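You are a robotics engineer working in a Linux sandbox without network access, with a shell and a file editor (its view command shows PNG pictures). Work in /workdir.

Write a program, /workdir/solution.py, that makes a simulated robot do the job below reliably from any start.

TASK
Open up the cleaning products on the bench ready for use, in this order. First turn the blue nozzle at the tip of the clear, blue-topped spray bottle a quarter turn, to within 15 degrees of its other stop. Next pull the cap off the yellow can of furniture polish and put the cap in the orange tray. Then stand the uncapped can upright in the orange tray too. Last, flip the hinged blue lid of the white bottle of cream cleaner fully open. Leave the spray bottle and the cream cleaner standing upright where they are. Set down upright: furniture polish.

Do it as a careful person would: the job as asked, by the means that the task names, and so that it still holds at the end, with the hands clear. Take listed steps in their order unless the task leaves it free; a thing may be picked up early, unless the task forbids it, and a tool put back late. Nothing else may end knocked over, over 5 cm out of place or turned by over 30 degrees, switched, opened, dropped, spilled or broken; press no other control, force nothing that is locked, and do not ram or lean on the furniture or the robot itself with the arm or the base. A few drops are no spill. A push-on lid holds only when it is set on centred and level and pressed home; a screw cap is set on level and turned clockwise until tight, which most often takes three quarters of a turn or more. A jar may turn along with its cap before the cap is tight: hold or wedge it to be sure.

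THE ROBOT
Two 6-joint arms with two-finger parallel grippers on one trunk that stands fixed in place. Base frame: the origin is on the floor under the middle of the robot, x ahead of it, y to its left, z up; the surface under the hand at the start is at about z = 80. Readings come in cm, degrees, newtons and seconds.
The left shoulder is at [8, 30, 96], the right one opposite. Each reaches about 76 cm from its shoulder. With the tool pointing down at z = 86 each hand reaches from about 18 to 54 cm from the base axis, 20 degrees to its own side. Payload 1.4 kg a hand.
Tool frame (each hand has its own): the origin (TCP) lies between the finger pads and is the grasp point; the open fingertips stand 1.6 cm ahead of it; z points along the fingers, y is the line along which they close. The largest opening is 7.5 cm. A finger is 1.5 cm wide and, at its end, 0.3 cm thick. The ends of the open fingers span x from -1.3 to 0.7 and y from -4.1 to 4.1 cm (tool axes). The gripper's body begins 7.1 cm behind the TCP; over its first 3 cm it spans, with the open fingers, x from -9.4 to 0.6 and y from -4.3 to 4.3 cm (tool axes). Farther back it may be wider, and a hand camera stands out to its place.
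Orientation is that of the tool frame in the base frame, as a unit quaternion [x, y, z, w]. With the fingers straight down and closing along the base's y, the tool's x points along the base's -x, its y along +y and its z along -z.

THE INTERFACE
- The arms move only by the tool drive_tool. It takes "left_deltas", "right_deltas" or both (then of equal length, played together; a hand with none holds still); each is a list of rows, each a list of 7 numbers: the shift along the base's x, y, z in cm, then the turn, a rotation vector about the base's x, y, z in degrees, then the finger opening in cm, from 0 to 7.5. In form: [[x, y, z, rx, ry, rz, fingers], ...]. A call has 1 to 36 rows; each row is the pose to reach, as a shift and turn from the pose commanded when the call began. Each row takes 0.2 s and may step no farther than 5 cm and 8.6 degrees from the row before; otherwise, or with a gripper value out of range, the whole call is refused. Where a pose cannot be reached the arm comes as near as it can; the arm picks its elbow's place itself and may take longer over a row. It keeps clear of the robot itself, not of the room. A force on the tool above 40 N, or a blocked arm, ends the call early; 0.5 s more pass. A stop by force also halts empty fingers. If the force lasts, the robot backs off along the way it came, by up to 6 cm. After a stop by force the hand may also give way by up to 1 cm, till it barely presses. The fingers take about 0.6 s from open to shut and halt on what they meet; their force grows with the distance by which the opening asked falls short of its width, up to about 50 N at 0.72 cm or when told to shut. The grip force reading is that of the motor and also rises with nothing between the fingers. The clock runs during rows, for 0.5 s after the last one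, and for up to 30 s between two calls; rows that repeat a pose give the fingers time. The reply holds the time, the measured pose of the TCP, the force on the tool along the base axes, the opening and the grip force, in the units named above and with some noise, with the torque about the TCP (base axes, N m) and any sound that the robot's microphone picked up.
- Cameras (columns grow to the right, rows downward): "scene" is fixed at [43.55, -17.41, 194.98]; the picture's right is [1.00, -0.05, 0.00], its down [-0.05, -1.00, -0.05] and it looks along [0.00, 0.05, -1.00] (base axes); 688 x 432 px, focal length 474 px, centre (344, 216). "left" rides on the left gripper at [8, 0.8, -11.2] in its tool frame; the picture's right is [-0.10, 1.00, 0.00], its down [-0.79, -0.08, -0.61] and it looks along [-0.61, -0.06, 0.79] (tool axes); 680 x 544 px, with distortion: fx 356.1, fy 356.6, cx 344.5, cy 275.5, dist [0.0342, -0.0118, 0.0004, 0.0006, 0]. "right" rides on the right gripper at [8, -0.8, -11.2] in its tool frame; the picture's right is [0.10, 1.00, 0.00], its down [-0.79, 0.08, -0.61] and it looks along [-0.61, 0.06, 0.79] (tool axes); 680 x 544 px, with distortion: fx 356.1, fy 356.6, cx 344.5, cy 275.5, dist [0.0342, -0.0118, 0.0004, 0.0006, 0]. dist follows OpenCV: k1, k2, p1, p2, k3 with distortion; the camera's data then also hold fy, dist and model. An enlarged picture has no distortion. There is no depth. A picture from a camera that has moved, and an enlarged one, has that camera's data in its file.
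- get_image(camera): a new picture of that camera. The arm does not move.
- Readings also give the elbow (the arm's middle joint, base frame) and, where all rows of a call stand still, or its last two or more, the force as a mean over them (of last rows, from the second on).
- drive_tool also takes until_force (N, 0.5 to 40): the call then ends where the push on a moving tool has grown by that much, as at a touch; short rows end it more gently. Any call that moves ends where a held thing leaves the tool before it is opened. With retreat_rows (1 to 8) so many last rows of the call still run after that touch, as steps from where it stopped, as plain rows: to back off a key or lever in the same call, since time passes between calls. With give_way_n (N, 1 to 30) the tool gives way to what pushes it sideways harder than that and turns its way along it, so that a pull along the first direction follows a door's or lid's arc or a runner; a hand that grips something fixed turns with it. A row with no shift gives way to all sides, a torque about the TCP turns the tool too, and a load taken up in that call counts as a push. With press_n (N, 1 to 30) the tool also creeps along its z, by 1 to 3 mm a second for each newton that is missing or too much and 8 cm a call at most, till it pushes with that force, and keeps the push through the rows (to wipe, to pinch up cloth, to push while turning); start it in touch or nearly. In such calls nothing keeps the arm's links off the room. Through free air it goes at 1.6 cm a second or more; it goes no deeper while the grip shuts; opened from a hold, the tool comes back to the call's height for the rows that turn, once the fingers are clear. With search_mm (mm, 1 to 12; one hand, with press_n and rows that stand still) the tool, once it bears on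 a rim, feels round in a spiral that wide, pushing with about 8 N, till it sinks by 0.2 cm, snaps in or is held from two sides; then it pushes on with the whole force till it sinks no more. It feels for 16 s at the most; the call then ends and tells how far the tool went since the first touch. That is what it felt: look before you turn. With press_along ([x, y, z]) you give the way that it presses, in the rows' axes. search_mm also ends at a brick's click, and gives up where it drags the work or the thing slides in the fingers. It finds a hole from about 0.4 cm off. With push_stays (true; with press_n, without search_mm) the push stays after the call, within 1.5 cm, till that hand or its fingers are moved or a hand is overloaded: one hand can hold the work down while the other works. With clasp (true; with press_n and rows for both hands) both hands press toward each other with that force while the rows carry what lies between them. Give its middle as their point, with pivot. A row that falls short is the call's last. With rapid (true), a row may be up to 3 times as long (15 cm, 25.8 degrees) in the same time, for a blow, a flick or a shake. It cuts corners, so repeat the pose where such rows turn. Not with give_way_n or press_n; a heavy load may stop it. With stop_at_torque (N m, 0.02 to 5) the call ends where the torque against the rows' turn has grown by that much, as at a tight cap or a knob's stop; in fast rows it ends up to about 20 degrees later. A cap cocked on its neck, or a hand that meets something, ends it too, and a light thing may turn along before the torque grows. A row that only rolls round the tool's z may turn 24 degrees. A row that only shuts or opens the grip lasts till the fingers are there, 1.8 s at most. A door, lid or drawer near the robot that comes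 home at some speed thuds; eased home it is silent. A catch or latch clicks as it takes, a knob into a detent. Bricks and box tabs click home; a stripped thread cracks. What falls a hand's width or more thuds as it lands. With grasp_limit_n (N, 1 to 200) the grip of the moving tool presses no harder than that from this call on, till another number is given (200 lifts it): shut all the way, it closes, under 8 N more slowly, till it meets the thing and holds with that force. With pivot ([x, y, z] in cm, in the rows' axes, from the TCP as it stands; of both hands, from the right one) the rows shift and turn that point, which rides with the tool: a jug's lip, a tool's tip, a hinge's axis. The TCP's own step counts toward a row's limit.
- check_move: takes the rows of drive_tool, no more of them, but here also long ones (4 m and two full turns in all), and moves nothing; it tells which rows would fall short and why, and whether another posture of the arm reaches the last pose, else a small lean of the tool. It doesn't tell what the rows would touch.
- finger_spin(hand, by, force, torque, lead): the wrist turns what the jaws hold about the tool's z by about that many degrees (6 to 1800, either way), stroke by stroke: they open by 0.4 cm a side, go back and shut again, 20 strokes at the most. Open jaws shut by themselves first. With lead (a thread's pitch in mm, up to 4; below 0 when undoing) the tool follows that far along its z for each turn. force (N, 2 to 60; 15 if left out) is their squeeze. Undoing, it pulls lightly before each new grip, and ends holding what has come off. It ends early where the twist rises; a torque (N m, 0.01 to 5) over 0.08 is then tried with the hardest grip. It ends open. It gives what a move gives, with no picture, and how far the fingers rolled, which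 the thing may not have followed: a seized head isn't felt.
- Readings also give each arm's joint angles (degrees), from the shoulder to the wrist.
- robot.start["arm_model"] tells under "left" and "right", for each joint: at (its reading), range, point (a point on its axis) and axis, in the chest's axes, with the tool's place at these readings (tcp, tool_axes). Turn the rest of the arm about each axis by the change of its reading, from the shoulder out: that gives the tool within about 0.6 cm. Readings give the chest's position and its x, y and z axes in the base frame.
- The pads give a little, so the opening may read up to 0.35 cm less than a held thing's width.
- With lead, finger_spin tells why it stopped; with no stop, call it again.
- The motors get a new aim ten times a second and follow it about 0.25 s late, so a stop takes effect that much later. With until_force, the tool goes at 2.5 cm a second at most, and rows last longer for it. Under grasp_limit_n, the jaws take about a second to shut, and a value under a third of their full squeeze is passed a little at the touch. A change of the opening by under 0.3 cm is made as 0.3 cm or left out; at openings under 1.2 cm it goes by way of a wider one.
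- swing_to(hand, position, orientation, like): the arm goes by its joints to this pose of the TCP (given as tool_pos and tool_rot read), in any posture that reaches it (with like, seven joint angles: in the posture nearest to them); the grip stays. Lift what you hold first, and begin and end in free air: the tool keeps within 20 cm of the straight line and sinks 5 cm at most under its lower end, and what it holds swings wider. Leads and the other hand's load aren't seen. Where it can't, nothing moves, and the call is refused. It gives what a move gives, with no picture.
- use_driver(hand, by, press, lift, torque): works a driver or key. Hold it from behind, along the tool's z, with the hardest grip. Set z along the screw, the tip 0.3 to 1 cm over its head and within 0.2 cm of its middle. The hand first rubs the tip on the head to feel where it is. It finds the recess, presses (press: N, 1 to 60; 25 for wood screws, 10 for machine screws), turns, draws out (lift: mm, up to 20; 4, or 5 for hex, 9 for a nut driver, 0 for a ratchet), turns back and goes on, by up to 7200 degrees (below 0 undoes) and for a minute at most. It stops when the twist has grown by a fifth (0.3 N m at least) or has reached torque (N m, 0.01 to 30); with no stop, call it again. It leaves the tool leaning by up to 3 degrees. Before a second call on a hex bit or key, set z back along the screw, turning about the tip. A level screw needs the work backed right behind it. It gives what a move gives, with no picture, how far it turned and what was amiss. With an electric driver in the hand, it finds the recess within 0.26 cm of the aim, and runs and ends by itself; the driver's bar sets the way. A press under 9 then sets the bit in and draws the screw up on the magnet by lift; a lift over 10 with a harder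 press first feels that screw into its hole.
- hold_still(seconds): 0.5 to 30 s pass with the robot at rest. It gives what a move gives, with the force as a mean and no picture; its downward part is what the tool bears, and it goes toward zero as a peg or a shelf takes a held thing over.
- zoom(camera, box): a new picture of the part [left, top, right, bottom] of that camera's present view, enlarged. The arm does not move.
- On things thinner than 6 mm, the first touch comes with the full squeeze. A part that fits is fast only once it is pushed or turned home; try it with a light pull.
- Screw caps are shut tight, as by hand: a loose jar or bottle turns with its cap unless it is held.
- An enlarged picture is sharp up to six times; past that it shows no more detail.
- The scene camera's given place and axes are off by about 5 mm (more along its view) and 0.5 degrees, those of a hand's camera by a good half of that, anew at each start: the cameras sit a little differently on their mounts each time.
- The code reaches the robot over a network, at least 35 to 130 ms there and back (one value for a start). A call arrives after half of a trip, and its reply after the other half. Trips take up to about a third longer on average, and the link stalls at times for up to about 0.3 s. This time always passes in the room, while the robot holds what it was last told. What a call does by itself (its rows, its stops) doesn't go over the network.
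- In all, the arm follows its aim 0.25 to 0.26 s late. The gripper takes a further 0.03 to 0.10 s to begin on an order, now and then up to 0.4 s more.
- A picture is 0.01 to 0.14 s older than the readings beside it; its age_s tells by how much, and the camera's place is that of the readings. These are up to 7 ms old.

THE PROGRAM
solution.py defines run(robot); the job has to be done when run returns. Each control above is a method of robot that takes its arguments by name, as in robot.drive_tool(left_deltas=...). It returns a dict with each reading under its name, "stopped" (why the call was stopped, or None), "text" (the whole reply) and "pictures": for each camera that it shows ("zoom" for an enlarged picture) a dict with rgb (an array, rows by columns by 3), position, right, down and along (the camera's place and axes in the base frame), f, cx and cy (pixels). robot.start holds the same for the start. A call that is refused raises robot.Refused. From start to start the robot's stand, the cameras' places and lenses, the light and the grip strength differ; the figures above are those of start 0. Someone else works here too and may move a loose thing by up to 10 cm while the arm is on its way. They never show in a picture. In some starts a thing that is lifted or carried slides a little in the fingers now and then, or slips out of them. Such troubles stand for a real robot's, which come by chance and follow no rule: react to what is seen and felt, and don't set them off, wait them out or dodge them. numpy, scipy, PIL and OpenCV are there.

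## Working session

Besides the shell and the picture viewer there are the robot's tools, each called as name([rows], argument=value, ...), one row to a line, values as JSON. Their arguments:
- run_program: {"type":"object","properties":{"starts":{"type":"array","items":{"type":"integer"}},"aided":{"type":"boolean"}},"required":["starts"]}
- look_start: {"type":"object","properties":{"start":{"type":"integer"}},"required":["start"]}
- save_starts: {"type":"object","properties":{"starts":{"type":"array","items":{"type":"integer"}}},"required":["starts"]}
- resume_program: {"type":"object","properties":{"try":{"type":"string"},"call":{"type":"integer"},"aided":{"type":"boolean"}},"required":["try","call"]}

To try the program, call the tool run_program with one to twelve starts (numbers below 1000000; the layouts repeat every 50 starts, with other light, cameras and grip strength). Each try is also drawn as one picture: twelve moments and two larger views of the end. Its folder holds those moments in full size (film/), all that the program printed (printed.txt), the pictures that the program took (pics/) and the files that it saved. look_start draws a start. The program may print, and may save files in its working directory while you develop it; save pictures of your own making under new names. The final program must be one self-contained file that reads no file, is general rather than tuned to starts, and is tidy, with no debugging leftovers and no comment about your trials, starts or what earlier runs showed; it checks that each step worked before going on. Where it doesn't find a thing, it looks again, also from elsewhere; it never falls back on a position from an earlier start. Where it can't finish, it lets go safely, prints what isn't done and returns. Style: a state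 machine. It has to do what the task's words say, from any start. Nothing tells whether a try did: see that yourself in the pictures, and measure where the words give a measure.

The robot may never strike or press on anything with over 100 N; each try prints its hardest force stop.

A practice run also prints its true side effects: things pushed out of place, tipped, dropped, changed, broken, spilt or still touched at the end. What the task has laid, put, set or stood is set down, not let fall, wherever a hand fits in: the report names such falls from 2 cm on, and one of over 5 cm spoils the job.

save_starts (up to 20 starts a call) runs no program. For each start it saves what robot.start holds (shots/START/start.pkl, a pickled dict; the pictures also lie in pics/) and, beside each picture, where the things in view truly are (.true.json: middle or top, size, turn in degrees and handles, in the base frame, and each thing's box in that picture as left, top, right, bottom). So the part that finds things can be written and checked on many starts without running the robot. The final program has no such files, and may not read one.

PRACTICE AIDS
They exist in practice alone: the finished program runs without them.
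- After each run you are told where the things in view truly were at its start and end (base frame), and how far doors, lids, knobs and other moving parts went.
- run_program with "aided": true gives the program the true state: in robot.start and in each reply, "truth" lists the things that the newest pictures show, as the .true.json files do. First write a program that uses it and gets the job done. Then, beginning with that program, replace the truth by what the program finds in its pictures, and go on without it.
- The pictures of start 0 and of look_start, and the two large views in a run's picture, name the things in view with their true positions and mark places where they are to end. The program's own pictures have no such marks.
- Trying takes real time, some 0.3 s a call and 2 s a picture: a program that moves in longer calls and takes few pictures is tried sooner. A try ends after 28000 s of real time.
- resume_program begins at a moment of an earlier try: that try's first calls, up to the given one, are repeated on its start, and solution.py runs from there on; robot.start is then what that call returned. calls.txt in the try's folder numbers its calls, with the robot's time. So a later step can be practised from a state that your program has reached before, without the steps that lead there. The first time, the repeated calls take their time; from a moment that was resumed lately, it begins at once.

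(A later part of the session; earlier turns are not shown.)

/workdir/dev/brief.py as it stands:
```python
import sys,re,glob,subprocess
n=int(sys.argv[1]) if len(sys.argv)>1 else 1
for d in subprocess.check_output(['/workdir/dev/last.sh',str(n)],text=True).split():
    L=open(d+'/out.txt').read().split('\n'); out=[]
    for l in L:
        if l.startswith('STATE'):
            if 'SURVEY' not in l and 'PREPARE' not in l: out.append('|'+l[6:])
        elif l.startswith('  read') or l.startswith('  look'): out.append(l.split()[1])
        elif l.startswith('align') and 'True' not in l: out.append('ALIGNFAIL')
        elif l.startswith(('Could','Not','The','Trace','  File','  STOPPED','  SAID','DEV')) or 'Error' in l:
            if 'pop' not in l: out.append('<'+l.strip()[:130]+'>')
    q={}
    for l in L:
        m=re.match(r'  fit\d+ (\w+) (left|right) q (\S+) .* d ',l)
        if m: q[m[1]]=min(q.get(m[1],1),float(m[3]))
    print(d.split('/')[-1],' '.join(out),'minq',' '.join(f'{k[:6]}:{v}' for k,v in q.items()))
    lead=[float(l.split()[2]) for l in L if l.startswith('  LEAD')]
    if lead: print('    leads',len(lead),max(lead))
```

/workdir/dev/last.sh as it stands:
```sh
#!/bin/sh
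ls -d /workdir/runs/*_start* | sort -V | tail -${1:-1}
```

run_program(starts=[606,612,618,624,630,636,642,649,657,664,677,683], aided=true)

```text
start 606: the program ran to its end; ended at 306 s after 271 calls; force stops 0; side effects: none; picture: runs/041_start606/film.png
truly, at the start (base frame, cm): blue nozzle middle [65.0, -9.6, 106.4], turned to 0.0 degrees (shut 0.0, open 90.0); furniture polish can middle [52.0, 1.0, 89.7], turned -90.0 degrees; tray top [58.0, 20.0, 80.4], turned 0.0 degrees; cream cleaner flip lid middle [62.0, -39.0, 101.0], turned to -0.0 degrees (shut 0.0, open 150.0); plastic tray middle [58.0, 20.0, 82.6], turned 0.0 degrees; cream cleaner middle [62.0, -39.0, 90.3], turned -90.0 degrees; checked cloth middle [63.4, 21.0, 80.7], its own corners [[69.6, 27.7, 80.9], [69.2, 28.0, 81.0], [69.4, 26.2, 81.3], [68.9, 26.1, 81.3]], 26% lying open; blue-topped spray bottle middle [65.0, -15.0, 90.7], turned -90.0 degrees; lid middle [52.0, 1.0, 99.0], turned -90.0 degrees; spray head middle [65.0, -14.8, 94.1], turned -90.0 degrees; blue trigger middle [65.0, -9.5, 102.8], turned to -0.0 degrees (shut 0.0, open 30.0); top drawer middle [69.0, 37.0, 68.6], slid to 0.0 (shut 0.0, open 47.5); second drawer middle [69.0, 37.0, 56.4], slid to 0.0 (shut 0.0, open 47.5)
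truly, at the end (base frame, cm): blue nozzle middle [64.8, -9.4, 106.4], turned to 84.5 degrees (shut 0.0, open 90.0); furniture polish can middle [51.1, 16.4, 90.1], turned -73.0 degrees; tray top [58.0, 20.0, 80.4], turned 0.0 degrees; cream cleaner flip lid middle [64.6, -39.0, 101.4], turned to 150.0 degrees (shut 0.0, open 150.0); cream cleaner middle [60.6, -39.0, 90.3], turned -90.0 degrees; lid middle [52.1, 22.9, 83.0], turned -61.0 degrees; spray head middle [64.9, -14.5, 94.1], turned -88.0 degrees
truly, parts that move: blue nozzle turns from 0 (shut) to 90 (open) degrees: 0 at the start, 0 to 84.5 on the way, 84.5 at the end; cream cleaner flip lid turns from 0 (shut) to 150 (open) degrees: -0 at the start, -0 to 150 on the way, 150 at the end; blue trigger turns from 0 (shut) to 30 (open) degrees: -0 at the start, -0 to -0 on the way, -0 at the end; top drawer slides from 0 (shut) to 475 (open) mm: 0 at the start, 0 to 0 on the way, 0 at the end; second drawer slides from 0 (shut) to 475 (open) mm: 0 at the start, 0 to 0 on the way, 0 at the end; kitchen cleaner trigger turns from 0 (shut) to 20 (open) degrees: -0 at the start, -0 to -0 on the way, -0 at the end

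start 612: the program ran to its end; ended at 277 s after 271 calls; force stops 0; side effects: none; picture: runs/041_start612/film.png
truly, at the start (base frame, cm): blue nozzle middle [55.0, -4.6, 106.4], turned to 0.0 degrees (shut 0.0, open 90.0); furniture polish can middle [42.0, 6.0, 89.7], turned -90.0 degrees; tray top [48.0, 25.0, 80.4], turned 0.0 degrees; cream cleaner flip lid middle [52.0, -34.0, 101.0], turned to -0.0 degrees (shut 0.0, open 150.0); plastic tray middle [48.0, 25.0, 82.6], turned 0.0 degrees; cream cleaner middle [52.0, -34.0, 90.3], turned -90.0 degrees; checked cloth middle [53.4, 26.0, 80.7], its own corners [[59.6, 32.7, 80.9], [59.2, 33.0, 81.0], [59.4, 31.2, 81.3], [58.9, 31.1, 81.3]], 26% lying open; blue-topped spray bottle middle [55.0, -10.0, 90.7], turned -90.0 degrees; lid middle [42.0, 6.0, 99.0], turned -90.0 degrees; spray head middle [55.0, -9.8, 94.1], turned -90.0 degrees; blue trigger middle [55.0, -4.5, 102.8], turned to -0.0 degrees (shut 0.0, open 30.0); sponge middle [79.0, -26.0, 81.6]; measuring jug middle [82.5, 20.0, 87.2], turned 110.0 degrees
truly, at the end (base frame, cm): blue nozzle middle [54.6, -4.5, 106.4], turned to 84.7 degrees (shut 0.0, open 90.0); furniture polish can middle [42.3, 21.0, 90.1], turned -90.0 degrees; tray top [48.0, 25.0, 80.4], turned 0.0 degrees; cream cleaner flip lid middle [55.9, -34.0, 101.4], turned to 150.0 degrees (shut 0.0, open 150.0); cream cleaner middle [52.0, -34.0, 90.3], turned -90.0 degrees; lid middle [42.6, 27.7, 83.0], turned -75.0 degrees; plastic tray middle [48.0, 25.0, 82.6], turned 0.0 degrees; spray head middle [55.0, -9.6, 94.1], turned -85.0 degrees; checked cloth middle [53.4, 26.0, 80.7], its own corners [[59.6, 32.7, 80.9], [59.2, 33.0,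 81.0], [59.4, 31.2, 81.3], [58.9, 31.1, 81.3]], 26% lying open; blue-topped spray bottle middle [55.0, -9.9, 90.7], turned -85.0 degrees; blue trigger middle [54.6, -4.4, 102.8], turned to -0.0 degrees (shut 0.0, open 30.0)
truly, parts that move: blue nozzle turns from 0 (shut) to 90 (open) degrees: 0 at the start, 0 to 84.7 on the way, 84.7 at the end; cream cleaner flip lid turns from 0 (shut) to 150 (open) degrees: -0 at the start, -0 to 150 on the way, 150 at the end; blue trigger turns from 0 (shut) to 30 (open) degrees: -0 at the start, -0 to -0 on the way, -0 at the end

start 618: the program ran to its end; ended at 281 s after 258 calls; force stops 0; side effects: none; picture: runs/041_start618/film.png
truly, at the start (base frame, cm): blue nozzle middle [65.0, -4.6, 106.4], turned to 0.0 degrees (shut 0.0, open 90.0); furniture polish can middle [52.0, 6.0, 89.7], turned -90.0 degrees; tray top [58.0, 25.0, 80.4], turned 0.0 degrees; cream cleaner flip lid middle [62.0, -34.0, 101.0], turned to -0.0 degrees (shut 0.0, open 150.0); plastic tray middle [58.0, 25.0, 82.6], turned 0.0 degrees; cream cleaner middle [62.0, -34.0, 90.3], turned -90.0 degrees; checked cloth middle [63.4, 26.0, 80.7], its own corners [[69.6, 32.7, 80.9], [69.2, 33.0, 81.0], [69.4, 31.2, 81.3], [68.9, 31.1, 81.3]], 26% lying open; lid middle [52.0, 6.0, 99.0], turned -90.0 degrees; blue-topped spray bottle middle [65.0, -10.0, 90.7], turned -90.0 degrees; spray head middle [65.0, -9.8, 94.1], turned -90.0 degrees; top drawer middle [69.0, 42.0, 68.6], slid to 0.0 (shut 0.0, open 47.5); blue trigger middle [65.0, -4.5, 102.8], turned to -0.0 degrees (shut 0.0, open 30.0)
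truly, at the end (base frame, cm): blue nozzle middle [64.7, -4.4, 106.4], turned to 81.8 degrees (shut 0.0, open 90.0); furniture polish can middle [51.2, 19.8, 90.1], turned -92.0 degrees; tray top [58.2, 25.0, 80.4], turned 0.0 degrees; cream cleaner flip lid middle [65.8, -34.0, 101.4], turned to 150.0 degrees (shut 0.0, open 150.0); cream cleaner middle [61.8, -34.0, 90.3], turned -90.0 degrees; lid middle [52.3, 26.6, 83.0], turned -65.0 degrees
truly, parts that move: blue nozzle turns from 0 (shut) to 90 (open) degrees: 0 at the start, 0 to 81.8 on the way, 81.8 at the end; cream cleaner flip lid turns from 0 (shut) to 150 (open) degrees: -0 at the start, -0 to 150 on the way, 150 at the end; top drawer slides from 0 (shut) to 475 (open) mm: 0 at the start, 0 to 0 on the way, 0 at the end; blue trigger turns from 0 (shut) to 30 (open) degrees: -0 at the start, -0 to -0 on the way, -0 at the end; second drawer slides from 0 (shut) to 475 (open) mm: 0 at the start, 0 to 0 on the way, 0 at the end

start 624: the program ran to its end; ended at 274 s after 257 calls; force stops 0; side effects: none; picture: runs/041_start624/film.png
truly, at the start (base frame, cm): blue nozzle middle [60.0, -4.6, 106.4], turned to 0.0 degrees (shut 0.0, open 90.0); furniture polish can middle [47.0, 6.0, 89.7], turned -90.0 degrees; tray top [53.0, 25.0, 80.4], turned 0.0 degrees; cream cleaner flip lid middle [57.0, -34.0, 101.0], turned to -0.0 degrees (shut 0.0, open 150.0); plastic tray middle [53.0, 25.0, 82.6], turned 0.0 degrees; cream cleaner middle [57.0, -34.0, 90.3], turned -90.0 degrees; checked cloth middle [58.4, 26.0, 80.7], its own corners [[64.6, 32.7, 80.9], [64.2, 33.0, 81.0], [64.4, 31.2, 81.3], [63.9, 31.1, 81.3]], 26% lying open; lid middle [47.0, 6.0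, 99.0], turned -90.0 degrees; blue-topped spray bottle middle [60.0, -10.0, 90.7], turned -90.0 degrees; spray head middle [60.0, -9.8, 94.1], turned -90.0 degrees; blue trigger middle [60.0, -4.5, 102.8], turned to -0.0 degrees (shut 0.0, open 30.0); second drawer middle [64.0, 42.0, 56.4], slid to 0.0 (shut 0.0, open 47.5)
truly, at the end (base frame, cm): blue nozzle middle [60.3, -4.5, 106.4], turned to 86.6 degrees (shut 0.0, open 90.0); furniture polish can middle [46.2, 21.0, 90.1], turned -74.0 degrees; tray top [53.0, 25.0, 80.4], turned 0.0 degrees; cream cleaner flip lid middle [59.8, -34.0, 101.4], turned to 150.0 degrees (shut 0.0, open 150.0); cream cleaner middle [55.8, -34.0, 90.3], turned -90.0 degrees; lid middle [48.2, 27.8, 83.0], turned -89.0 degrees; plastic tray middle [53.0, 25.0, 82.6], turned 0.0 degrees; spray head middle [60.0, -9.6, 94.1], turned -93.0 degrees
truly, parts that move: blue nozzle turns from 0 (shut) to 90 (open) degrees: 0 at the start, 0 to 86.7 on the way, 86.6 at the end; cream cleaner flip lid turns from 0 (shut) to 150 (open) degrees: -0 at the start, -0 to 150 on the way, 150 at the end; blue trigger turns from 0 (shut) to 30 (open) degrees: -0 at the start, -0 to -0 on the way, -0 at the end; second drawer slides from 0 (shut) to 475 (open) mm: 0 at the start, 0 to 0 on the way, 0 at the end; kitchen cleaner trigger turns from 0 (shut) to 20 (open) degrees: -0 at the start, -0 to -0 on the way, -0 at the end

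start 630: the program ran to its end; ended at 287 s after 248 calls; force stops 0; side effects: none; picture: runs/041_start630/film.png
truly, at the start (base frame, cm): blue nozzle middle [65.0, -9.6, 106.4], turned to 0.0 degrees (shut 0.0, open 90.0); furniture polish can middle [52.0, 1.0, 89.7], turned -90.0 degrees; tray top [58.0, 20.0, 80.4], turned 0.0 degrees; cream cleaner flip lid middle [62.0, -39.0, 101.0], turned to -0.0 degrees (shut 0.0, open 150.0); plastic tray middle [58.0, 20.0, 82.6], turned 0.0 degrees; cream cleaner middle [62.0, -39.0, 90.3], turned -90.0 degrees; checked cloth middle [63.4, 21.0, 80.7], its own corners [[69.6, 27.7, 80.9], [69.2, 28.0, 81.0], [69.4, 26.2, 81.3], [68.9, 26.1, 81.3]], 26% lying open; blue-topped spray bottle middle [65.0, -15.0, 90.7], turned -90.0 degrees; lid middle [52.0, 1.0, 99.0], turned -90.0 degrees; spray head middle [65.0, -14.8, 94.1], turned -90.0 degrees; blue trigger middle [65.0, -9.5, 102.8], turned to -0.0 degrees (shut 0.0, open 30.0); top drawer middle [69.0, 37.0, 68.6], slid to 0.0 (shut 0.0, open 47.5); second drawer middle [69.0, 37.0, 56.4], slid to 0.0 (shut 0.0, open 47.5)
truly, at the end (base frame, cm): blue nozzle middle [65.5, -9.4, 106.4], turned to 80.8 degrees (shut 0.0, open 90.0); furniture polish can middle [53.1, 15.2, 90.1], turned -89.0 degrees; tray top [58.0, 20.0, 80.4], turned 0.0 degrees; cream cleaner flip lid middle [65.7, -39.0, 101.4], turned to 150.0 degrees (shut 0.0, open 150.0); cream cleaner middle [61.8, -39.0, 90.3], turned -90.0 degrees; lid middle [52.2, 22.0, 83.0], turned -76.0 degrees; spray head middle [65.1, -14.5, 94.1], turned -94.0 degrees
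truly, parts that move: blue nozzle turns from 0 (shut) to 90 (open) degrees: 0 at the start, 0 to 80.8 on the way, 80.8 at the end; cream cleaner flip lid turns from 0 (shut) to 150 (open) degrees: -0 at the start, -0 to 150 on the way, 150 at the end; blue trigger turns from 0 (shut) to 30 (open) degrees: -0 at the start, -0 to -0 on the way, -0 at the end; top drawer slides from 0 (shut) to 475 (open) mm: 0 at the start, 0 to 0 on the way, 0 at the end; second drawer slides from 0 (shut) to 475 (open) mm: 0 at the start, 0 to 0 on the way, 0 at the end; kitchen cleaner trigger turns from 0 (shut) to 20 (open) degrees: -0 at the start, -0 to -0 on the way, -0 at the end

start 636: the program ran to its end; ended at 293 s after 264 calls; force stops 0; side effects: none; picture: runs/041_start636/film.png
truly, at the start (base frame, cm): blue nozzle middle [60.0, -4.6, 106.4], turned to 0.0 degrees (shut 0.0, open 90.0); furniture polish can middle [47.0, 6.0, 89.7], turned -90.0 degrees; tray top [53.0, 25.0, 80.4], turned 0.0 degrees; cream cleaner flip lid middle [57.0, -34.0, 101.0], turned to -0.0 degrees (shut 0.0, open 150.0); plastic tray middle [53.0, 25.0, 82.6], turned 0.0 degrees; cream cleaner middle [57.0, -34.0, 90.3], turned -90.0 degrees; checked cloth middle [58.4, 26.0, 80.7], its own corners [[64.6, 32.7, 80.9], [64.2, 33.0, 81.0], [64.4, 31.2, 81.3], [63.9, 31.1, 81.3]], 26% lying open; lid middle [47.0, 6.0, 99.0], turned -90.0 degrees; blue-topped spray bottle middle [60.0, -10.0, 90.7], turned -90.0 degrees; spray head middle [60.0, -9.8, 94.1], turned -90.0 degrees; blue trigger middle [60.0, -4.5, 102.8], turned to -0.0 degrees (shut 0.0, open 30.0); second drawer middle [64.0, 42.0, 56.4], slid to 0.0 (shut 0.0, open 47.5); sponge middle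 [84.0, -26.0, 81.6]
truly, at the end (base frame, cm): blue nozzle middle [60.4, -4.3, 106.4], turned to 86.0 degrees (shut 0.0, open 90.0); furniture polish can middle [48.2, 20.1, 90.1], turned -90.0 degrees; tray top [53.0, 25.0, 80.4], turned 0.0 degrees; cream cleaner flip lid middle [60.8, -34.0, 101.4], turned to 150.0 degrees (shut 0.0, open 150.0); cream cleaner middle [56.8, -34.0, 90.3], turned -90.0 degrees; lid middle [47.9, 26.6, 83.0], turned -53.0 degrees; plastic tray middle [53.0, 25.0, 82.6], turned 0.0 degrees; spray head middle [60.1, -9.4, 94.1], turned -93.0 degrees
truly, parts that move: blue nozzle turns from 0 (shut) to 90 (open) degrees: 0 at the start, 0 to 86 on the way, 86 at the end; cream cleaner flip lid turns from 0 (shut) to 150 (open) degrees: -0 at the start, -0 to 150 on the way, 150 at the end; blue trigger turns from 0 (shut) to 30 (open) degrees: -0 at the start, -0 to -0 on the way, -0 at the end; second drawer slides from 0 (shut) to 475 (open) mm: 0 at the start, 0 to 0 on the way, 0 at the end; kitchen cleaner trigger turns from 0 (shut) to 20 (open) degrees: -0 at the start, -0 to -0 on the way, -0 at the end

start 642: the program ran to its end; ended at 344 s after 310 calls; force stops 0; side effects: none; picture: runs/041_start642/film.png
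truly, at the start (base frame, cm): blue nozzle middle [65.0, -4.6, 106.4], turned to 0.0 degrees (shut 0.0, open 90.0); furniture polish can middle [52.0, 6.0, 89.7], turned -90.0 degrees; tray top [58.0, 25.0, 80.4], turned 0.0 degrees; cream cleaner flip lid middle [62.0, -34.0, 101.0], turned to -0.0 degrees (shut 0.0, open 150.0); plastic tray middle [58.0, 25.0, 82.6], turned 0.0 degrees; cream cleaner middle [62.0, -34.0, 90.3], turned -90.0 degrees; checked cloth middle [63.4, 26.0, 80.7], its own corners [[69.6, 32.7, 80.9], [69.2, 33.0, 81.0], [69.4, 31.2, 81.3], [68.9, 31.1, 81.3]], 26% lying open; lid middle [52.0, 6.0, 99.0], turned -90.0 degrees; blue-topped spray bottle middle [65.0, -10.0, 90.7], turned -90.0 degrees; spray head middle [65.0, -9.8, 94.1], turned -90.0 degrees; top drawer middle [69.0, 42.0, 68.6], slid to 0.0 (shut 0.0, open 47.5); blue trigger middle [65.0, -4.5, 102.8], turned to -0.0 degrees (shut 0.0, open 30.0)
truly, at the end (base frame, cm): blue nozzle middle [64.7, -4.5, 106.4], turned to 90.0 degrees (shut 0.0, open 90.0); furniture polish can middle [52.3, 21.3, 90.1], turned -74.0 degrees; tray top [58.1, 24.9, 80.4], turned 0.0 degrees; cream cleaner flip lid middle [65.1, -34.0, 101.4], turned to 150.0 degrees (shut 0.0, open 150.0); cream cleaner middle [61.2, -34.0, 90.3], turned -90.0 degrees; lid middle [51.2, 29.8, 83.0], turned -88.0 degrees
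truly, parts that move: blue nozzle turns from 0 (shut) to 90 (open) degrees: 0 at the start, 0 to 90 on the way, 90 at the end; cream cleaner flip lid turns from 0 (shut) to 150 (open) degrees: -0 at the start, -0 to 150 on the way, 150 at the end; top drawer slides from 0 (shut) to 475 (open) mm: 0 at the start, 0 to 0 on the way, 0 at the end; blue trigger turns from 0 (shut) to 30 (open) degrees: -0 at the start, -0 to -0 on the way, -0 at the end; second drawer slides from 0 (shut) to 475 (open) mm: 0 at the start, 0 to 0 on the way, 0 at the end

start 649: the program ran to its end; ended at 287 s after 251 calls; force stops 0; side effects: none; picture: runs/041_start649/film.png
truly, at the start (base frame, cm): blue nozzle middle [55.0, 0.4, 106.4], turned to 0.0 degrees (shut 0.0, open 90.0); furniture polish can middle [42.0, 11.0, 89.7], turned -90.0 degrees; tray top [48.0, 30.0, 80.4], turned 0.0 degrees; cream cleaner flip lid middle [52.0, -29.0, 101.0], turned to -0.0 degrees (shut 0.0, open 150.0); plastic tray middle [48.0, 30.0, 82.6], turned 0.0 degrees; checked cloth middle [53.4, 31.0, 80.7], its own corners [[59.6, 37.7, 80.9], [59.2, 38.0, 81.0], [59.4, 36.2, 81.3], [58.9, 36.1, 81.3]], 26% lying open; cream cleaner middle [52.0, -29.0, 90.3], turned -90.0 degrees; lid middle [42.0, 11.0, 99.0], turned -90.0 degrees; blue-topped spray bottle middle [55.0, -5.0, 90.7], turned -90.0 degrees; blue trigger middle [55.0, 0.5, 102.8], turned to -0.0 degrees (shut 0.0, open 30.0); spray head middle [55.0, -4.8, 94.1], turned -90.0 degrees; measuring jug middle [82.5, 25.0, 87.2], turned 110.0 degrees
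truly, at the end (base frame, cm): blue nozzle middle [54.6, 0.7, 106.4], turned to 88.0 degrees (shut 0.0, open 90.0); furniture polish can middle [42.1, 25.5, 90.1], turned -89.0 degrees; tray top [48.6, 29.9, 80.4], turned 0.0 degrees; cream cleaner flip lid middle [54.9, -29.0, 101.4], turned to 150.0 degrees (shut 0.0, open 150.0); cream cleaner middle [50.9, -29.0, 90.3], turned -90.0 degrees; lid middle [41.9, 32.6, 83.0], turned -77.0 degrees; plastic tray middle [48.6, 29.9, 82.6], turned 0.0 degrees; checked cloth middle [54.0, 30.9, 80.7], its own corners [[60.1, 37.6, 81.0], [59.7, 37.9, 81.0], [60.0, 36.1, 81.3], [59.5, 36.0, 81.3]], 26% lying open; spray head middle [54.9, -4.4, 94.1], turned -88.0 degrees
truly, parts that move: blue nozzle turns from 0 (shut) to 90 (open) degrees: 0 at the start, 0 to 88.1 on the way, 88 at the end; cream cleaner flip lid turns from 0 (shut) to 150 (open) degrees: -0 at the start, -0 to 150 on the way, 150 at the end; blue trigger turns from 0 (shut) to 30 (open) degrees: -0 at the start, -0 to -0 on the way, -0 at the end

start 657: the program ran to its end; ended at 277 s after 264 calls; force stops 0; side effects: none; picture: runs/041_start657/film.png
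truly, at the start (base frame, cm): blue nozzle middle [55.0, -4.6, 106.4], turned to 0.0 degrees (shut 0.0, open 90.0); furniture polish can middle [42.0, 6.0, 89.7], turned -90.0 degrees; tray top [48.0, 25.0, 80.4], turned 0.0 degrees; cream cleaner flip lid middle [52.0, -34.0, 101.0], turned to -0.0 degrees (shut 0.0, open 150.0); plastic tray middle [48.0, 25.0, 82.6], turned 0.0 degrees; cream cleaner middle [52.0, -34.0, 90.3], turned -90.0 degrees; checked cloth middle [53.4, 26.0, 80.7], its own corners [[59.6, 32.7, 80.9], [59.2, 33.0, 81.0], [59.4, 31.2, 81.3], [58.9, 31.1, 81.3]], 26% lying open; blue-topped spray bottle middle [55.0, -10.0, 90.7], turned -90.0 degrees; lid middle [42.0, 6.0, 99.0], turned -90.0 degrees; spray head middle [55.0, -9.8, 94.1], turned -90.0 degrees; blue trigger middle [55.0, -4.5, 102.8], turned to -0.0 degrees (shut 0.0, open 30.0); sponge middle [79.0, -26.0, 81.6]; nail brush middle [80.0, -39.0, 81.7], turned -20.0 degrees; measuring jug middle [82.5, 20.0, 87.2], turned 110.0 degrees
truly, at the end (base frame, cm): blue nozzle middle [54.9, -4.1, 106.4], turned to 90.0 degrees (shut 0.0, open 90.0); furniture polish can middle [41.1, 21.3, 90.1], turned -89.0 degrees; tray top [48.0, 25.0, 80.4], turned 0.0 degrees; cream cleaner flip lid middle [55.6, -34.0, 101.4], turned to 150.0 degrees (shut 0.0, open 150.0); cream cleaner middle [51.6, -34.0, 90.3], turned -90.0 degrees; lid middle [42.8, 27.9, 83.0], turned -60.0 degrees; plastic tray middle [48.0, 25.0, 82.6], turned 0.0 degrees; spray head middle [55.0, -9.3, 94.1], turned -89.0 degrees; checked cloth middle [53.4, 26.0, 80.7], its own corners [[59.6, 32.7, 80.9], [59.2, 33.0, 81.0], [59.4, 31.2, 81.3], [58.9, 31.1, 81.3]], 26% lying open; blue-topped spray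 bottle middle [55.0, -9.5, 90.7], turned -89.0 degrees; blue trigger middle [54.9, -4.1, 102.8], turned to -0.0 degrees (shut 0.0, open 30.0)
truly, parts that move: blue nozzle turns from 0 (shut) to 90 (open) degrees: 0 at the start, 0 to 90 on the way, 90 at the end; cream cleaner flip lid turns from 0 (shut) to 150 (open) degrees: -0 at the start, -0 to 150 on the way, 150 at the end; blue trigger turns from 0 (shut) to 30 (open) degrees: -0 at the start, -0 to -0 on the way, -0 at the end; kitchen cleaner trigger turns from 0 (shut) to 20 (open) degrees: -0 at the start, -0 to -0 on the way, -0 at the end

start 664: the program ran to its end; ended at 246 s after 233 calls; force stops 0; side effects: none; picture: runs/041_start664/film.png
truly, at the start (base frame, cm): blue nozzle middle [55.0, 0.4, 106.4], turned to 0.0 degrees (shut 0.0, open 90.0); furniture polish can middle [42.0, 11.0, 89.7], turned -90.0 degrees; tray top [48.0, 30.0, 80.4], turned 0.0 degrees; cream cleaner flip lid middle [52.0, -29.0, 101.0], turned to -0.0 degrees (shut 0.0, open 150.0); plastic tray middle [48.0, 30.0, 82.6], turned 0.0 degrees; checked cloth middle [53.4, 31.0, 80.7], its own corners [[59.6, 37.7, 80.9], [59.2, 38.0, 81.0], [59.4, 36.2, 81.3], [58.9, 36.1, 81.3]], 26% lying open; cream cleaner middle [52.0, -29.0, 90.3], turned -90.0 degrees; lid middle [42.0, 11.0, 99.0], turned -90.0 degrees; blue-topped spray bottle middle [55.0, -5.0, 90.7], turned -90.0 degrees; blue trigger middle [55.0, 0.5, 102.8], turned to -0.0 degrees (shut 0.0, open 30.0); spray head middle [55.0, -4.8, 94.1], turned -90.0 degrees; measuring jug middle [82.5, 25.0, 87.2], turned 110.0 degrees
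truly, at the end (base frame, cm): blue nozzle middle [55.3, 0.5, 106.4], turned to 86.7 degrees (shut 0.0, open 90.0); furniture polish can middle [42.3, 25.0, 90.1], turned -89.0 degrees; tray top [48.1, 30.0, 80.4], turned 0.0 degrees; cream cleaner flip lid middle [55.5, -29.0, 101.4], turned to 148.9 degrees (shut 0.0, open 150.0); cream cleaner middle [51.6, -29.0, 90.3], turned -90.0 degrees; lid middle [42.7, 31.9, 83.0], turned -60.0 degrees; plastic tray middle [48.1, 30.0, 82.6], turned 0.0 degrees; checked cloth middle [53.5, 31.0, 80.7], its own corners [[59.6, 37.7, 80.9], [59.3, 38.0, 81.0], [59.5, 36.2, 81.3], [59.0, 36.1, 81.3]], 26% lying open
truly, parts that move: blue nozzle turns from 0 (shut) to 90 (open) degrees: 0 at the start, 0 to 86.7 on the way, 86.7 at the end; cream cleaner flip lid turns from 0 (shut) to 150 (open) degrees: -0 at the start, -0 to 148.9 on the way, 148.9 at the end; blue trigger turns from 0 (shut) to 30 (open) degrees: -0 at the start, -0 to -0 on the way, -0 at the end; kitchen cleaner trigger turns from 0 (shut) to 20 (open) degrees: -0 at the start, -0 to -0 on the way, -0 at the end

start 677: the program ran to its end; ended at 298 s after 280 calls; force stops 0; side effects: none; picture: runs/041_start677/film.png
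truly, at the start (base frame, cm): blue nozzle middle [65.0, 0.4, 106.4], turned to 0.0 degrees (shut 0.0, open 90.0); furniture polish can middle [52.0, 11.0, 89.7], turned -90.0 degrees; tray top [58.0, 30.0, 80.4], turned 0.0 degrees; cream cleaner flip lid middle [62.0, -29.0, 101.0], turned to -0.0 degrees (shut 0.0, open 150.0); plastic tray middle [58.0, 30.0, 82.6], turned 0.0 degrees; cream cleaner middle [62.0, -29.0, 90.3], turned -90.0 degrees; lid middle [52.0, 11.0, 99.0], turned -90.0 degrees; checked cloth middle [63.4, 31.0, 80.7], its own corners [[69.6, 37.7, 80.9], [69.2, 38.0, 81.0], [69.4, 36.2, 81.3], [68.9, 36.1, 81.3]], 26% lying open; blue-topped spray bottle middle [65.0, -5.0, 90.7], turned -90.0 degrees; top drawer middle [69.0, 47.0, 68.6], slid to 0.0 (shut 0.0, open 47.5); spray head middle [65.0, -4.8, 94.1], turned -90.0 degrees; blue trigger middle [65.0, 0.5, 102.8], turned to -0.0 degrees (shut 0.0, open 30.0)
truly, at the end (base frame, cm): blue nozzle middle [64.9, 0.6, 106.4], turned to 88.7 degrees (shut 0.0, open 90.0); furniture polish can middle [52.9, 25.1, 90.1], turned -89.0 degrees; tray top [58.0, 30.0, 80.4], turned 0.0 degrees; cream cleaner flip lid middle [65.8, -29.0, 101.4], turned to 150.0 degrees (shut 0.0, open 150.0); lid middle [52.2, 32.0, 83.0], turned -46.0 degrees; cream cleaner middle [61.8, -29.0, 90.3], turned -90.0 degrees; plastic tray middle [58.0, 30.0, 82.6], turned 0.0 degrees
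truly, parts that move: blue nozzle turns from 0 (shut) to 90 (open) degrees: 0 at the start, 0 to 88.8 on the way, 88.7 at the end; cream cleaner flip lid turns from 0 (shut) to 150 (open) degrees: -0 at the start, -0 to 150 on the way, 150 at the end; top drawer slides from 0 (shut) to 475 (open) mm: 0 at the start, 0 to 0 on the way, 0 at the end; blue trigger turns from 0 (shut) to 30 (open) degrees: -0 at the start, -0 to -0 on the way, -0 at the end; second drawer slides from 0 (shut) to 475 (open) mm: 0 at the start, 0 to 0 on the way, 0 at the end; kitchen cleaner trigger turns from 0 (shut) to 20 (open) degrees: -0 at the start, -0 to -0 on the way, -0 at the end

start 683: the program ran to its end; ended at 307 s after 272 calls; force stops 0; side effects: none; picture: runs/041_start683/film.png
truly, at the start (base frame, cm): blue nozzle middle [60.0, -4.6, 106.4], turned to 0.0 degrees (shut 0.0, open 90.0); furniture polish can middle [47.0, 6.0, 89.7], turned -90.0 degrees; tray top [53.0, 25.0, 80.4], turned 0.0 degrees; cream cleaner flip lid middle [57.0, -34.0, 101.0], turned to -0.0 degrees (shut 0.0, open 150.0); plastic tray middle [53.0, 25.0, 82.6], turned 0.0 degrees; cream cleaner middle [57.0, -34.0, 90.3], turned -90.0 degrees; checked cloth middle [58.4, 26.0, 80.7], its own corners [[64.6, 32.7, 80.9], [64.2, 33.0, 81.0], [64.4, 31.2, 81.3], [63.9, 31.1, 81.3]], 26% lying open; lid middle [47.0, 6.0, 99.0], turned -90.0 degrees; blue-topped spray bottle middle [60.0, -10.0, 90.7], turned -90.0 degrees; spray head middle [60.0, -9.8, 94.1], turned -90.0 degrees; top drawer middle [64.0, 42.0, 68.6], slid to 0.0 (shut 0.0, open 47.5); blue trigger middle [60.0, -4.5, 102.8], turned to -0.0 degrees (shut 0.0, open 30.0); second drawer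 middle [64.0, 42.0, 56.4], slid to 0.0 (shut 0.0, open 47.5); sponge middle [84.0, -26.0, 81.6]
truly, at the end (base frame, cm): blue nozzle middle [60.1, -4.5, 106.4], turned to 88.9 degrees (shut 0.0, open 90.0); furniture polish can middle [47.3, 21.2, 90.1], turned -89.0 degrees; tray top [53.0, 25.0, 80.4], turned 0.0 degrees; cream cleaner flip lid middle [60.0, -34.0, 101.4], turned to 150.0 degrees (shut 0.0, open 150.0); cream cleaner middle [56.1, -34.0, 90.3], turned -90.0 degrees; lid middle [47.9, 28.8, 83.0], turned -120.0 degrees; spray head middle [60.1, -9.6, 94.1], turned -90.0 degrees; plastic tray middle [53.0, 25.0, 82.6], turned 0.0 degrees
truly, parts that move: blue nozzle turns from 0 (shut) to 90 (open) degrees: 0 at the start, 0 to 88.9 on the way, 88.9 at the end; cream cleaner flip lid turns from 0 (shut) to 150 (open) degrees: -0 at the start, -0 to 150 on the way, 150 at the end; top drawer slides from 0 (shut) to 475 (open) mm: 0 at the start, 0 to 0 on the way, 0 at the end; blue trigger turns from 0 (shut) to 30 (open) degrees: -0 at the start, -0 to -0 on the way, -0 at the end; second drawer slides from 0 (shut) to 475 (open) mm: 0 at the start, 0 to 0 on the way, 0 at the end; kitchen cleaner trigger turns from 0 (shut) to 20 (open) degrees: -0 at the start, -0 to -0 on the way, -0 at the end
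```

```bash
cd /workdir; python3 dev/brief.py 12; for d in $(dev/last.sh 12); do echo $d; grep PULL $d/out.txt | tail -3; done
```

```text
041_start606 |NOZZLE -0.5(0.0) 43.2(43.0) 83.6(84.5) |UNCAP |STOW_CAP |STOW_CAN |LID 3.6 <Could not flip the cream cleaner's lid open: the lid stands at 4 degrees.> |RECOVER |LID 74.6 149.8 minq SPRAY:0.81 CAPPED:0.71 CAP:0.68 OPEN_C:0.59 FLIP_T:0.75
041_start612 |NOZZLE -0.2(0.0) 41.8(41.0) 84.0(84.7) |UNCAP |STOW_CAP |STOW_CAN |LID <SAID ['right hand out of reach, approached as far as the arm can: row 30 (row 30: joint 3 at its end (1 is at the shoulder); short> 87.5 150.0 minq SPRAY:0.93 CAPPED:0.68 CAP:0.86 OPEN_C:0.59 FLIP_T:0.74
041_start618 |NOZZLE 1.0(0.0) 22.9(23.5) 64.5(63.7) 83.8(81.8) |UNCAP |STOW_CAP |STOW_CAN |LID 87.0 150.1 minq SPRAY:0.89 CAPPED:0.75 CAP:0.84 OPEN_C:0.6 FLIP_T:0.76
041_start624 |NOZZLE -0.0(0.0) 32.8(31.6) 67.0(66.7) 87.3(86.6) |UNCAP |STOW_CAP |STOW_CAN |LID 86.9 150.0 minq SPRAY:0.88 CAPPED:0.73 CAP:0.86 OPEN_C:0.6 FLIP_T:0.73
    leads 1 2.94
041_start630 |NOZZLE -0.3(0.0) 28.4(28.5) 59.0(56.8) 83.0(80.8) |UNCAP |STOW_CAP |STOW_CAN |LID 79.4 149.8 minq SPRAY:0.89 CAPPED:0.72 CAP:0.85 OPEN_C:0.59 FLIP_T:0.72
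    leads 1 2.92
041_start636 |NOZZLE 0.4(0.0) 34.4(32.6) 78.4(77.6) 85.1(86.0) |UNCAP |STOW_CAP |STOW_CAN |LID 81.3 149.8 minq SPRAY:0.79 CAPPED:0.72 CAP:0.85 OPEN_C:0.6 FLIP_T:0.74
041_start642 |NOZZLE -0.4(0.0) 27.1(27.2) 68.9(65.9) 80.4(80.7) 90.5(90.0) |UNCAP |STOW_CAP |STOW_CAN |LID 3.6 <Could not flip the cream cleaner's lid open: the lid stands at 4 degrees.> |RECOVER |LID 86.2 149.9 minq SPRAY:0.86 CAPPED:0.73 CAP:0.61 OPEN_C:0.58 FLIP_T:0.76
    leads 1 2.95
041_start649 |NOZZLE -0.1(0.0) 44.2(44.0) 82.4(83.0) 88.2(88.0) |UNCAP |STOW_CAP |STOW_CAN |LID 93.6 150.2 minq SPRAY:0.83 CAPPED:0.74 CAP:0.66 OPEN_C:0.58 FLIP_T:0.74
041_start657 |NOZZLE 0.2(0.0) 41.2(40.9) 78.1(78.8) 90.0(90.0) |UNCAP |STOW_CAP |STOW_CAN |LID 100.4 150.0 minq SPRAY:0.92 CAPPED:0.68 CAP:0.8 OPEN_C:0.54 FLIP_T:0.77
041_start664 |NOZZLE -0.0(0.0) 46.0(44.8) 86.8(86.7) |UNCAP |STOW_CAP |STOW_CAN |LID 79.5 149.0 minq SPRAY:0.93 CAPPED:0.64 CAP:0.82 OPEN_C:0.63 FLIP_T:0.75
041_start677 |NOZZLE -0.6(0.0) 15.6(16.4) 52.5(51.5) 82.7(82.3) 89.5(88.7) |UNCAP |STOW_CAP |STOW_CAN |LID 79.8 150.1 minq SPRAY:0.72 CAPPED:0.75 CAP:0.81 OPEN_C:0.58 FLIP_T:0.76
    leads 7 3.38
041_start683 |NOZZLE -0.1(0.0) 34.8(44.9) 81.4(82.7) 89.6(88.9) |UNCAP |STOW_CAP |STOW_CAN |LID 94.0 150.1 minq SPRAY:0.86 CAPPED:0.7 CAP:0.9 OPEN_C:0.56 FLIP_T:0.75
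/workdir/runs/041_start606
  PULL 7 dz 9.34 F [-8.8, 5.3, -12.0] [-0.6, 0.5, 6.7] lead [np.float64(5.51), np.float64(5.1)] w 5.52 35.9
  PULL 8 dz 9.35 F [-1.8, -0.2, -7.9] [-1.0, 1.3, 5.1] lead [np.float64(6.33), np.float64(5.11)] w 5.52 36.4
  PULL 9 dz 14.62 F [0.1, 0.7, -1.7] [0.3, 0.1, 6.3] lead [np.float64(1.55), np.float64(5.1)] w 5.52 35.9
/workdir/runs/041_start612
  PULL 11 dz 9.23 F [0.9, -0.1, -7.3] [0.6, -0.3, 6.1] lead [np.float64(7.71), np.float64(4.9)] w 5.51 36.0
  PULL 12 dz 9.25 F [-0.7, 1.4, -9.6] [1.5, -0.2, 4.8] lead [np.float64(8.4), np.float64(4.94)] w 5.51 36.4
  PULL 13 dz 17.00 F [2.3, -0.8, -0.1] [0.4, -0.5, 5.9] lead [np.float64(0.76), np.float64(4.92)] w 5.51 36.1
/workdir/runs/041_start618
  PULL 10 dz 9.23 F [-2.7, 1.3, -10.5] [-1.2, -0.8, 6.4] lead [np.float64(7.52), np.float64(6.43)] w 5.6 36.7
  PULL 11 dz 9.27 F [2.2, -0.3, -8.3] [-0.9, -0.8, 5.7] lead [np.float64(8.29), np.float64(6.43)] w 5.6 36.5
  PULL 12 dz 16.97 F [3.2, -2.3, 1.0] [-0.7, -0.4, 6.0] lead [np.float64(0.95), np.float64(6.41)] w 5.6 36.8
/workdir/runs/041_start624
  PULL 6 dz 9.13 F [-5.4, 2.4, -9.1] [-0.6, -0.3, 4.2] lead [np.float64(4.09), np.float64(5.16)] w 5.52 38.7
  PULL 7 dz 10.12 F [-0.9, -0.7, -3.5] [2.1, 1.2, 5.8] lead [np.float64(3.7), np.float64(6.17)] w 5.52 38.7
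  PULL 8 dz 12.37 F [1.6, 0.4, -0.1] [1.2, 0.4, 5.3] lead [np.float64(1.95), np.float64(6.17)] w 5.52 38.4
/workdir/runs/041_start630
  PULL 6 dz 9.18 F [-5.6, 2.7, -7.8] [1.0, 0.5, 4.1] lead [np.float64(4.76), np.float64(5.01)] w 5.51 33.5
  PULL 7 dz 9.25 F [3.2, -2.0, -3.9] [1.5, 0.7, 6.1] lead [np.float64(5.56), np.float64(6.01)] w 5.51 33.0
  PULL 8 dz 13.45 F [0.3, 0.9, -3.2] [0.9, 1.1, 7.2] lead [np.float64(1.88), np.float64(6.01)] w 5.51 33.0
/workdir/runs/041_start636
  PULL 10 dz 9.25 F [-0.5, -0.6, -8.9] [0.0, 0.1, 5.4] lead [np.float64(7.11), np.float64(5.6)] w 5.59 34.2
  PULL 11 dz 9.29 F [-0.8, 0.8, -10.4] [-0.3, -0.7, 5.7] lead [np.float64(7.83), np.float64(5.61)] w 5.59 34.2
  PULL 12 dz 15.59 F [-1.0, 0.8, -2.2] [-0.1, -0.7, 5.6] lead [np.float64(1.57), np.float64(5.63)] w 5.59 34.3
/workdir/runs/041_start642
  PULL 7 dz 9.22 F [4.3, -0.9, -2.4] [-0.2, 0.9, 6.8] lead [np.float64(4.75), np.float64(6.62)] w 5.52 35.5
  PULL 8 dz 9.22 F [-4.7, 1.2, -8.6] [-0.4, 0.0, 6.5] lead [np.float64(5.47), np.float64(6.62)] w 5.52 34.9
  PULL 9 dz 14.02 F [-6.6, 2.4, -4.6] [0.0, -0.4, 6.6] lead [np.float64(1.08), np.float64(6.62)] w 5.02 29.8
/workdir/runs/041_start649
  PULL 11 dz 9.12 F [-3.1, 1.7, -11.8] [-0.5, -0.7, 5.5] lead [np.float64(7.06), np.float64(6.1)] w 5.61 38.5
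  PULL 12 dz 9.15 F [0.9, 1.0, -11.1] [-0.3, -1.4, 5.3] lead [np.float64(7.71), np.float64(6.11)] w 5.61 38.0
  PULL 13 dz 16.40 F [-0.4, -0.7, -2.0] [-0.6, -0.1, 5.6] lead [np.float64(0.48), np.float64(6.08)] w 5.1 31.4
/workdir/runs/041_start657
  PULL 5 dz 8.73 F [0.4, 0.8, -4.0] [-0.7, -0.5, 5.0] lead [np.float64(3.48), np.float64(3.25)] w 5.52 34.7
  PULL 6 dz 8.81 F [0.9, 0.6, -4.2] [0.5, 0.2, 5.2] lead [np.float64(4.18), np.float64(4.06)] w 5.52 34.1
  PULL 7 dz 10.28 F [-1.0, 1.0, -2.4] [0.9, 0.2, 5.0] lead [np.float64(3.29), np.float64(4.87)] w 5.52 34.7
/workdir/runs/041_start664
  PULL 4 dz 8.60 F [-0.9, 1.5, -4.4] [0.3, -0.1, 3.1] lead [np.float64(2.62), np.float64(2.76)] w 5.52 36.3
  PULL 5 dz 8.94 F [-2.5, 1.5, -3.6] [-1.3, -0.8, 2.8] lead [np.float64(3.0), np.float64(3.68)] w 5.52 35.6
  PULL 6 dz 10.21 F [-3.7, 1.7, -3.9] [-0.1, -1.2, 4.1] lead [np.float64(2.33), np.float64(4.59)] w 5.52 35.6
/workdir/runs/041_start677
  PULL 4 dz 8.77 F [-4.7, 1.3, -4.5] [0.6, 0.2, 2.9] lead [np.float64(2.59), np.float64(3.52)] w 5.51 35.3
  PULL 5 dz 8.84 F [-1.6, 0.7, -3.4] [1.7, 0.8, 3.9] lead [np.float64(3.24), np.float64(4.68)] w 5.51 35.1
  PULL 6 dz 11.01 F [-0.6, -0.7, -2.0] [-2.1, -2.2, 4.9] lead [np.float64(1.54), np.float64(5.83)] w 5.51 35.3
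/workdir/runs/041_start683
  PULL 5 dz 9.19 F [-0.3, 0.1, -5.8] [0.3, 0.3, 3.9] lead [np.float64(3.55), np.float64(3.74)] w 5.6 38.5
  PULL 6 dz 9.25 F [-3.8, 1.3, -6.4] [-1.3, -1.2, 4.5] lead [np.float64(4.27), np.float64(4.66)] w 5.6 38.7
  PULL 7 dz 11.58 F [-1.2, 0.5, -3.1] [1.3, -0.5, 6.4] lead [np.float64(2.48), np.float64(5.6)] w 5.6 38.2
```

```bash
cd /workdir/src; cat x6.py; cat x4.py; cat ../dev/pulls.py; grep -n -B3 -A14 'left_deltas.*right_deltas' ../runs/041_start649/calls.txt | cut -c1-200 | head -40
```

```text
def run(robot):
    j = Job(robot); DEV['rig'] = j.rig
    j.prepare(); arm = j.right; D = Arm.DRAG.copy(); rng = np.random.default_rng(1)
    res = {}
    def variant(name, position, axes):
        k = dict(A=1, B=.5, C=0, D=.5, E=0, F=1)[name]
        arm.DRAG = D * .8; arm.line(position, axes, 1); errs = [arm.pose()[0] - position]
        arm.DRAG = D * k
        for i in range(4):
            if name in 'ABC': arm.line(position, axes, 1)
            else:
                q = arm.joints(); S = np.array([.3, .1, .15, 1, 1, 0.01]); J = arm.chain.jacobian(q)[:3] * S
                dq = S * (J.T @ np.linalg.solve(J @ J.T + np.eye(3) * 0.02 ** 2, position - arm.pose()[0]))
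                j.rig.drive({arm: arm.lead([q + dq])})
            errs.append(arm.pose()[0] - position)
        res.setdefault(name, []).append(errs)
    for P, A in (([52, -18, 115], tool(20, 35, -80)), ([45, -42, 108], tool(0, 0, -90))):
        arm.line(np.array(P, float), A)
        for rep in range(5):
            for name in 'ABCDEF':
                p = P + rng.uniform(-1.5, 1.5, 3)
                arm.DRAG = D * .8; arm.line(p - 3.5 * A[:, 2], A)
                variant(name, p, A)
    for name, e in res.items():
        n = np.linalg.norm(e, axis=2)
        print(name, 'rms', np.sqrt((n ** 2).mean(0)).round(2), 'max', n.max(0).round(2), 'best-so-far mean', np.minimum.accumulate(n, 1).mean(0).round(2), 'axes', np.sqrt((np.array(e)[:, 2:] ** 2).mean((0, 1))).round(2))
def lid_pose(cream, x, z, pitch=0.0, opening=4.0):
    axes = tool(cream.state[5], pitch, -90)
    return cream.place + turn([0, 0, cream.state[5]]) @ [x, 0, z] - axes @ [0, opening / 2, 1.6], axes

def run(robot):
    j = Job(robot); DEV['rig'] = j.rig; b = j.bench; arm = j.right; cream = b.cream
    j.prepare(); j.survey(); DEV['show'] = 'flip cream'
    arm.grip(4.0, rows=1)
    b.travel(arm, arm.solve(*lid_pose(cream, -13, -0.9))[0])
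    b.sight(arm, cream)
    for x in (-8, -4):
        arm.settle(*lid_pose(cream, x, -0.9), within=0.3); b.sight(arm, cream, again=True)
    arm.settle(*lid_pose(cream, -2.7, -0.95), step=1)
    arm.line(*lid_pose(cream, -1.65, -0.95), step=0.4); watch(arm, cream)
    print('err', (arm.pose()[0] - lid_pose(cream, -1.65, -0.95)[0]).round(2))
    arm.line(*lid_pose(cream, -1.65, -0.3), step=0.3); watch(arm, cream)
    print('err', (arm.pose()[0] - lid_pose(cream, -1.65, -0.3)[0]).round(2))
    hooked = arm.trace([lid_pose(cream, -1.65, -0.2)])[0] - arm.offset; give = arm.flex(UP); z0 = arm.pose()[0]
    print('lead/N', (arm.nominal.pose(hooked + give)[0] - arm.nominal.pose(hooked)[0]).round(2))
    j.rig.drive({arm: [hooked + give * f for f in (1, 2, 3, 3.5)]}); print((arm.pose()[0] - z0).round(2)); watch(arm, cream)
    j.rig.drive({arm: [hooked + give * f for f in (8, 8, 8)]}, rapid=True); print((arm.pose()[0] - z0).round(2)); watch(arm, cream); tr()
    arm.rub = np.zeros(6)
    p, a = arm.pose(); arm.line(p - 5 * a[:, 2]); arm.grip(0.0, rows=1)
    arm.settle(*lid_pose(cream, -5, 2.5, 30, 0), within=0.3); watch(arm, cream)
    j.rig.picture('scene', j.rig.picture('scene').box(cream.place[None], 6))
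    def arc(angle, radius=3.0, lift=0.8):
        p = LID_HINGE + turn([0, angle, 0]) @ [-radius, 0, -lift]
        return lid_pose(cream, p[0], p[2], 30, 0)
    arm.line(*arc(60), step=1)
    for a0 in (60, 90, 120, 140, 150, 160):
        a1 = a0 + (30 if a0 < 120 else 20 if a0 < 140 else 10)
        arm.follow([arc(a) for a in np.linspace(a0, a1, 5)[1:]]); print(a1, (arm.pose()[0] - arc(a1)[0]).round(2)); watch(arm, cream)
    arm.line(*arc(110), step=0.5)
    arm.line(*lid_pose(cream, -5, 2.5, 30, 0)); watch(arm, cream)
    arm.line(*lid_pose(cream, -3, 5, 20, 0)); watch(arm, cream)
    b.park(arm)
    j.rig.picture('scene', j.rig.picture('scene').box(cream.place[None], 6)); tr()
import sys,glob
for d in sorted(sum([glob.glob(f'/workdir/runs/{p}*') for p in sys.argv[1:]],[])):
    L=[l.split() for l in open(d+'/calls.txt') if l[0].isdigit()]
    runs=[];n=0
    for a,b in zip(L,L[1:]):
        dt=float(b[1])-float(a[1])
        if b[3]=='drive_tool' and 0.85<dt<1.25: n+=1
        else:
            if n>=4: runs.append(n)
            n=0
    print(d.split('/')[-1][4:],runs,end='; ')
```

```bash
cd /workdir; grep -n -B8 -A3 'read 34.8' runs/041_start683/out.txt; grep PULL runs/041_start649/out.txt | sed 's/np.float64//g'; grep PULL runs/041_start612/out.txt | sed 's/np.float64//g'
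```

```text
29-     cal [-0.3 -0.2  0.8  1.4  0.8 -0.8] [-0.  -0.5] -> [ 59.82  -5.82 106.41  -0.04   0.19  89.04  -0.11]
30-  settle 1 [-0.09 -0.13  0.06]
31-  fit15 SPRAY right q 0.97 [ 59.76  -5.81 106.48   0.09   0.23  89.16  -0.11] d [-0.07  0.01  0.06  0.09  0.23  0.12 -0.  ]
32-     cal [-0.2 -0.1  0.7  1.2  1.  -0.7] [-0.1 -0.5] -> [ 59.76  -5.77 106.44   0.03   0.14  89.06  -0.11]
33-  settle 2 [ 0.02 -0.03  0.04]
34-  fit16 SPRAY left q 0.92 [ 59.77  -5.76 106.41  -0.09   0.07  89.8   43.89] d [ 0.01  0.02  0.01 -0.09  0.07  0.74  0.  ]
35-     cal [ 1.1 -0.3 -0.3 -0.5  1.2 -1.6] [-0.2 -0.3] -> [ 59.77  -5.76 106.41  -0.05   0.03  89.78  43.89]
36-   T noz=[60.0, -4.6, 106.4]/44.9
37:  read 34.8(44.9)
38-  plan [22 50  6]
39-  fit18 TRAY scene q 0.55 [52.88 23.85 85.52 -0.   -0.   -0.28  0.  ]
40-  fit19 TRAY scene q 0.38 [53.13 33.53 83.93  0.01  0.   -0.06  0.  ]
  PULL 3 dz 8.81 F [-0.4, 0.9, -3.8] [-0.5, -1.0, 3.5] lead [(1.9), (2.03)] w 5.61 38.0
  PULL 4 dz 8.87 F [0.3, -0.5, -3.3] [-0.8, 0.3, 1.4] lead [(2.53), (3.06)] w 5.61 37.9
  PULL 5 dz 8.94 F [-1.1, 0.3, -5.2] [1.4, 0.2, 3.0] lead [(3.15), (4.06)] w 5.61 38.0
  PULL 6 dz 9.00 F [1.1, 1.1, -5.3] [0.5, -0.3, 4.0] lead [(3.8), (5.06)] w 5.61 38.0
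  PULL 7 dz 9.05 F [-1.6, 0.9, -8.1] [0.4, -0.8, 4.8] lead [(4.45), (6.08)] w 5.61 37.7
  PULL 8 dz 9.08 F [0.5, 0.9, -7.2] [0.4, -0.1, 6.0] lead [(5.11), (6.08)] w 5.61 37.5
  PULL 9 dz 9.10 F [-0.9, 0.6, -9.7] [0.9, -0.5, 6.0] lead [(5.76), (6.08)] w 5.61 37.8
  PULL 10 dz 9.11 F [0.6, 1.3, -9.8] [-0.7, -0.7, 5.3] lead [(6.42), (6.09)] w 5.61 37.9
  PULL 11 dz 9.12 F [-3.1, 1.7, -11.8] [-0.5, -0.7, 5.5] lead [(7.06), (6.1)] w 5.61 38.5
  PULL 12 dz 9.15 F [0.9, 1.0, -11.1] [-0.3, -1.4, 5.3] lead [(7.71), (6.11)] w 5.61 38.0
  PULL 13 dz 16.40 F [-0.4, -0.7, -2.0] [-0.6, -0.1, 5.6] lead [(0.48), (6.08)] w 5.1 31.4
  PULL 3 dz 8.90 F [0.1, -0.7, -0.3] [1.2, 0.8, 2.4] lead [(2.06), (1.64)] w 5.51 35.8
  PULL 4 dz 8.92 F [-2.0, 0.3, -3.2] [-0.1, 0.3, 2.8] lead [(2.76), (2.48)] w 5.51 35.6
  PULL 5 dz 8.99 F [-2.2, 0.9, -4.4] [1.4, -0.3, 3.2] lead [(3.45), (3.3)] w 5.51 35.4
  PULL 6 dz 9.07 F [1.8, -1.4, -2.6] [-0.5, 0.3, 5.0] lead [(4.16), (4.08)] w 5.51 36.3
  PULL 7 dz 9.13 F [1.1, -0.1, -3.7] [2.7, 0.3, 6.1] lead [(4.87), (4.88)] w 5.51 36.3
  PULL 8 dz 9.14 F [-2.6, 0.7, -7.0] [0.8, -0.3, 4.8] lead [(5.58), (4.89)] w 5.51 35.5
  PULL 9 dz 9.19 F [5.2, -2.7, -3.4] [0.4, -0.6, 5.6] lead [(6.27), (4.89)] w 5.51 35.6
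  PULL 10 dz 9.22 F [-3.2, 1.3, -10.6] [2.3, -0.6, 5.1] lead [(6.99), (4.9)] w 5.51 36.4
  PULL 11 dz 9.23 F [0.9, -0.1, -7.3] [0.6, -0.3, 6.1] lead [(7.71), (4.9)] w 5.51 36.0
  PULL 12 dz 9.25 F [-0.7, 1.4, -9.6] [1.5, -0.2, 4.8] lead [(8.4), (4.94)] w 5.51 36.4
  PULL 13 dz 17.00 F [2.3, -0.8, -0.1] [0.4, -0.5, 5.9] lead [(0.76), (4.92)] w 5.51 36.1
```

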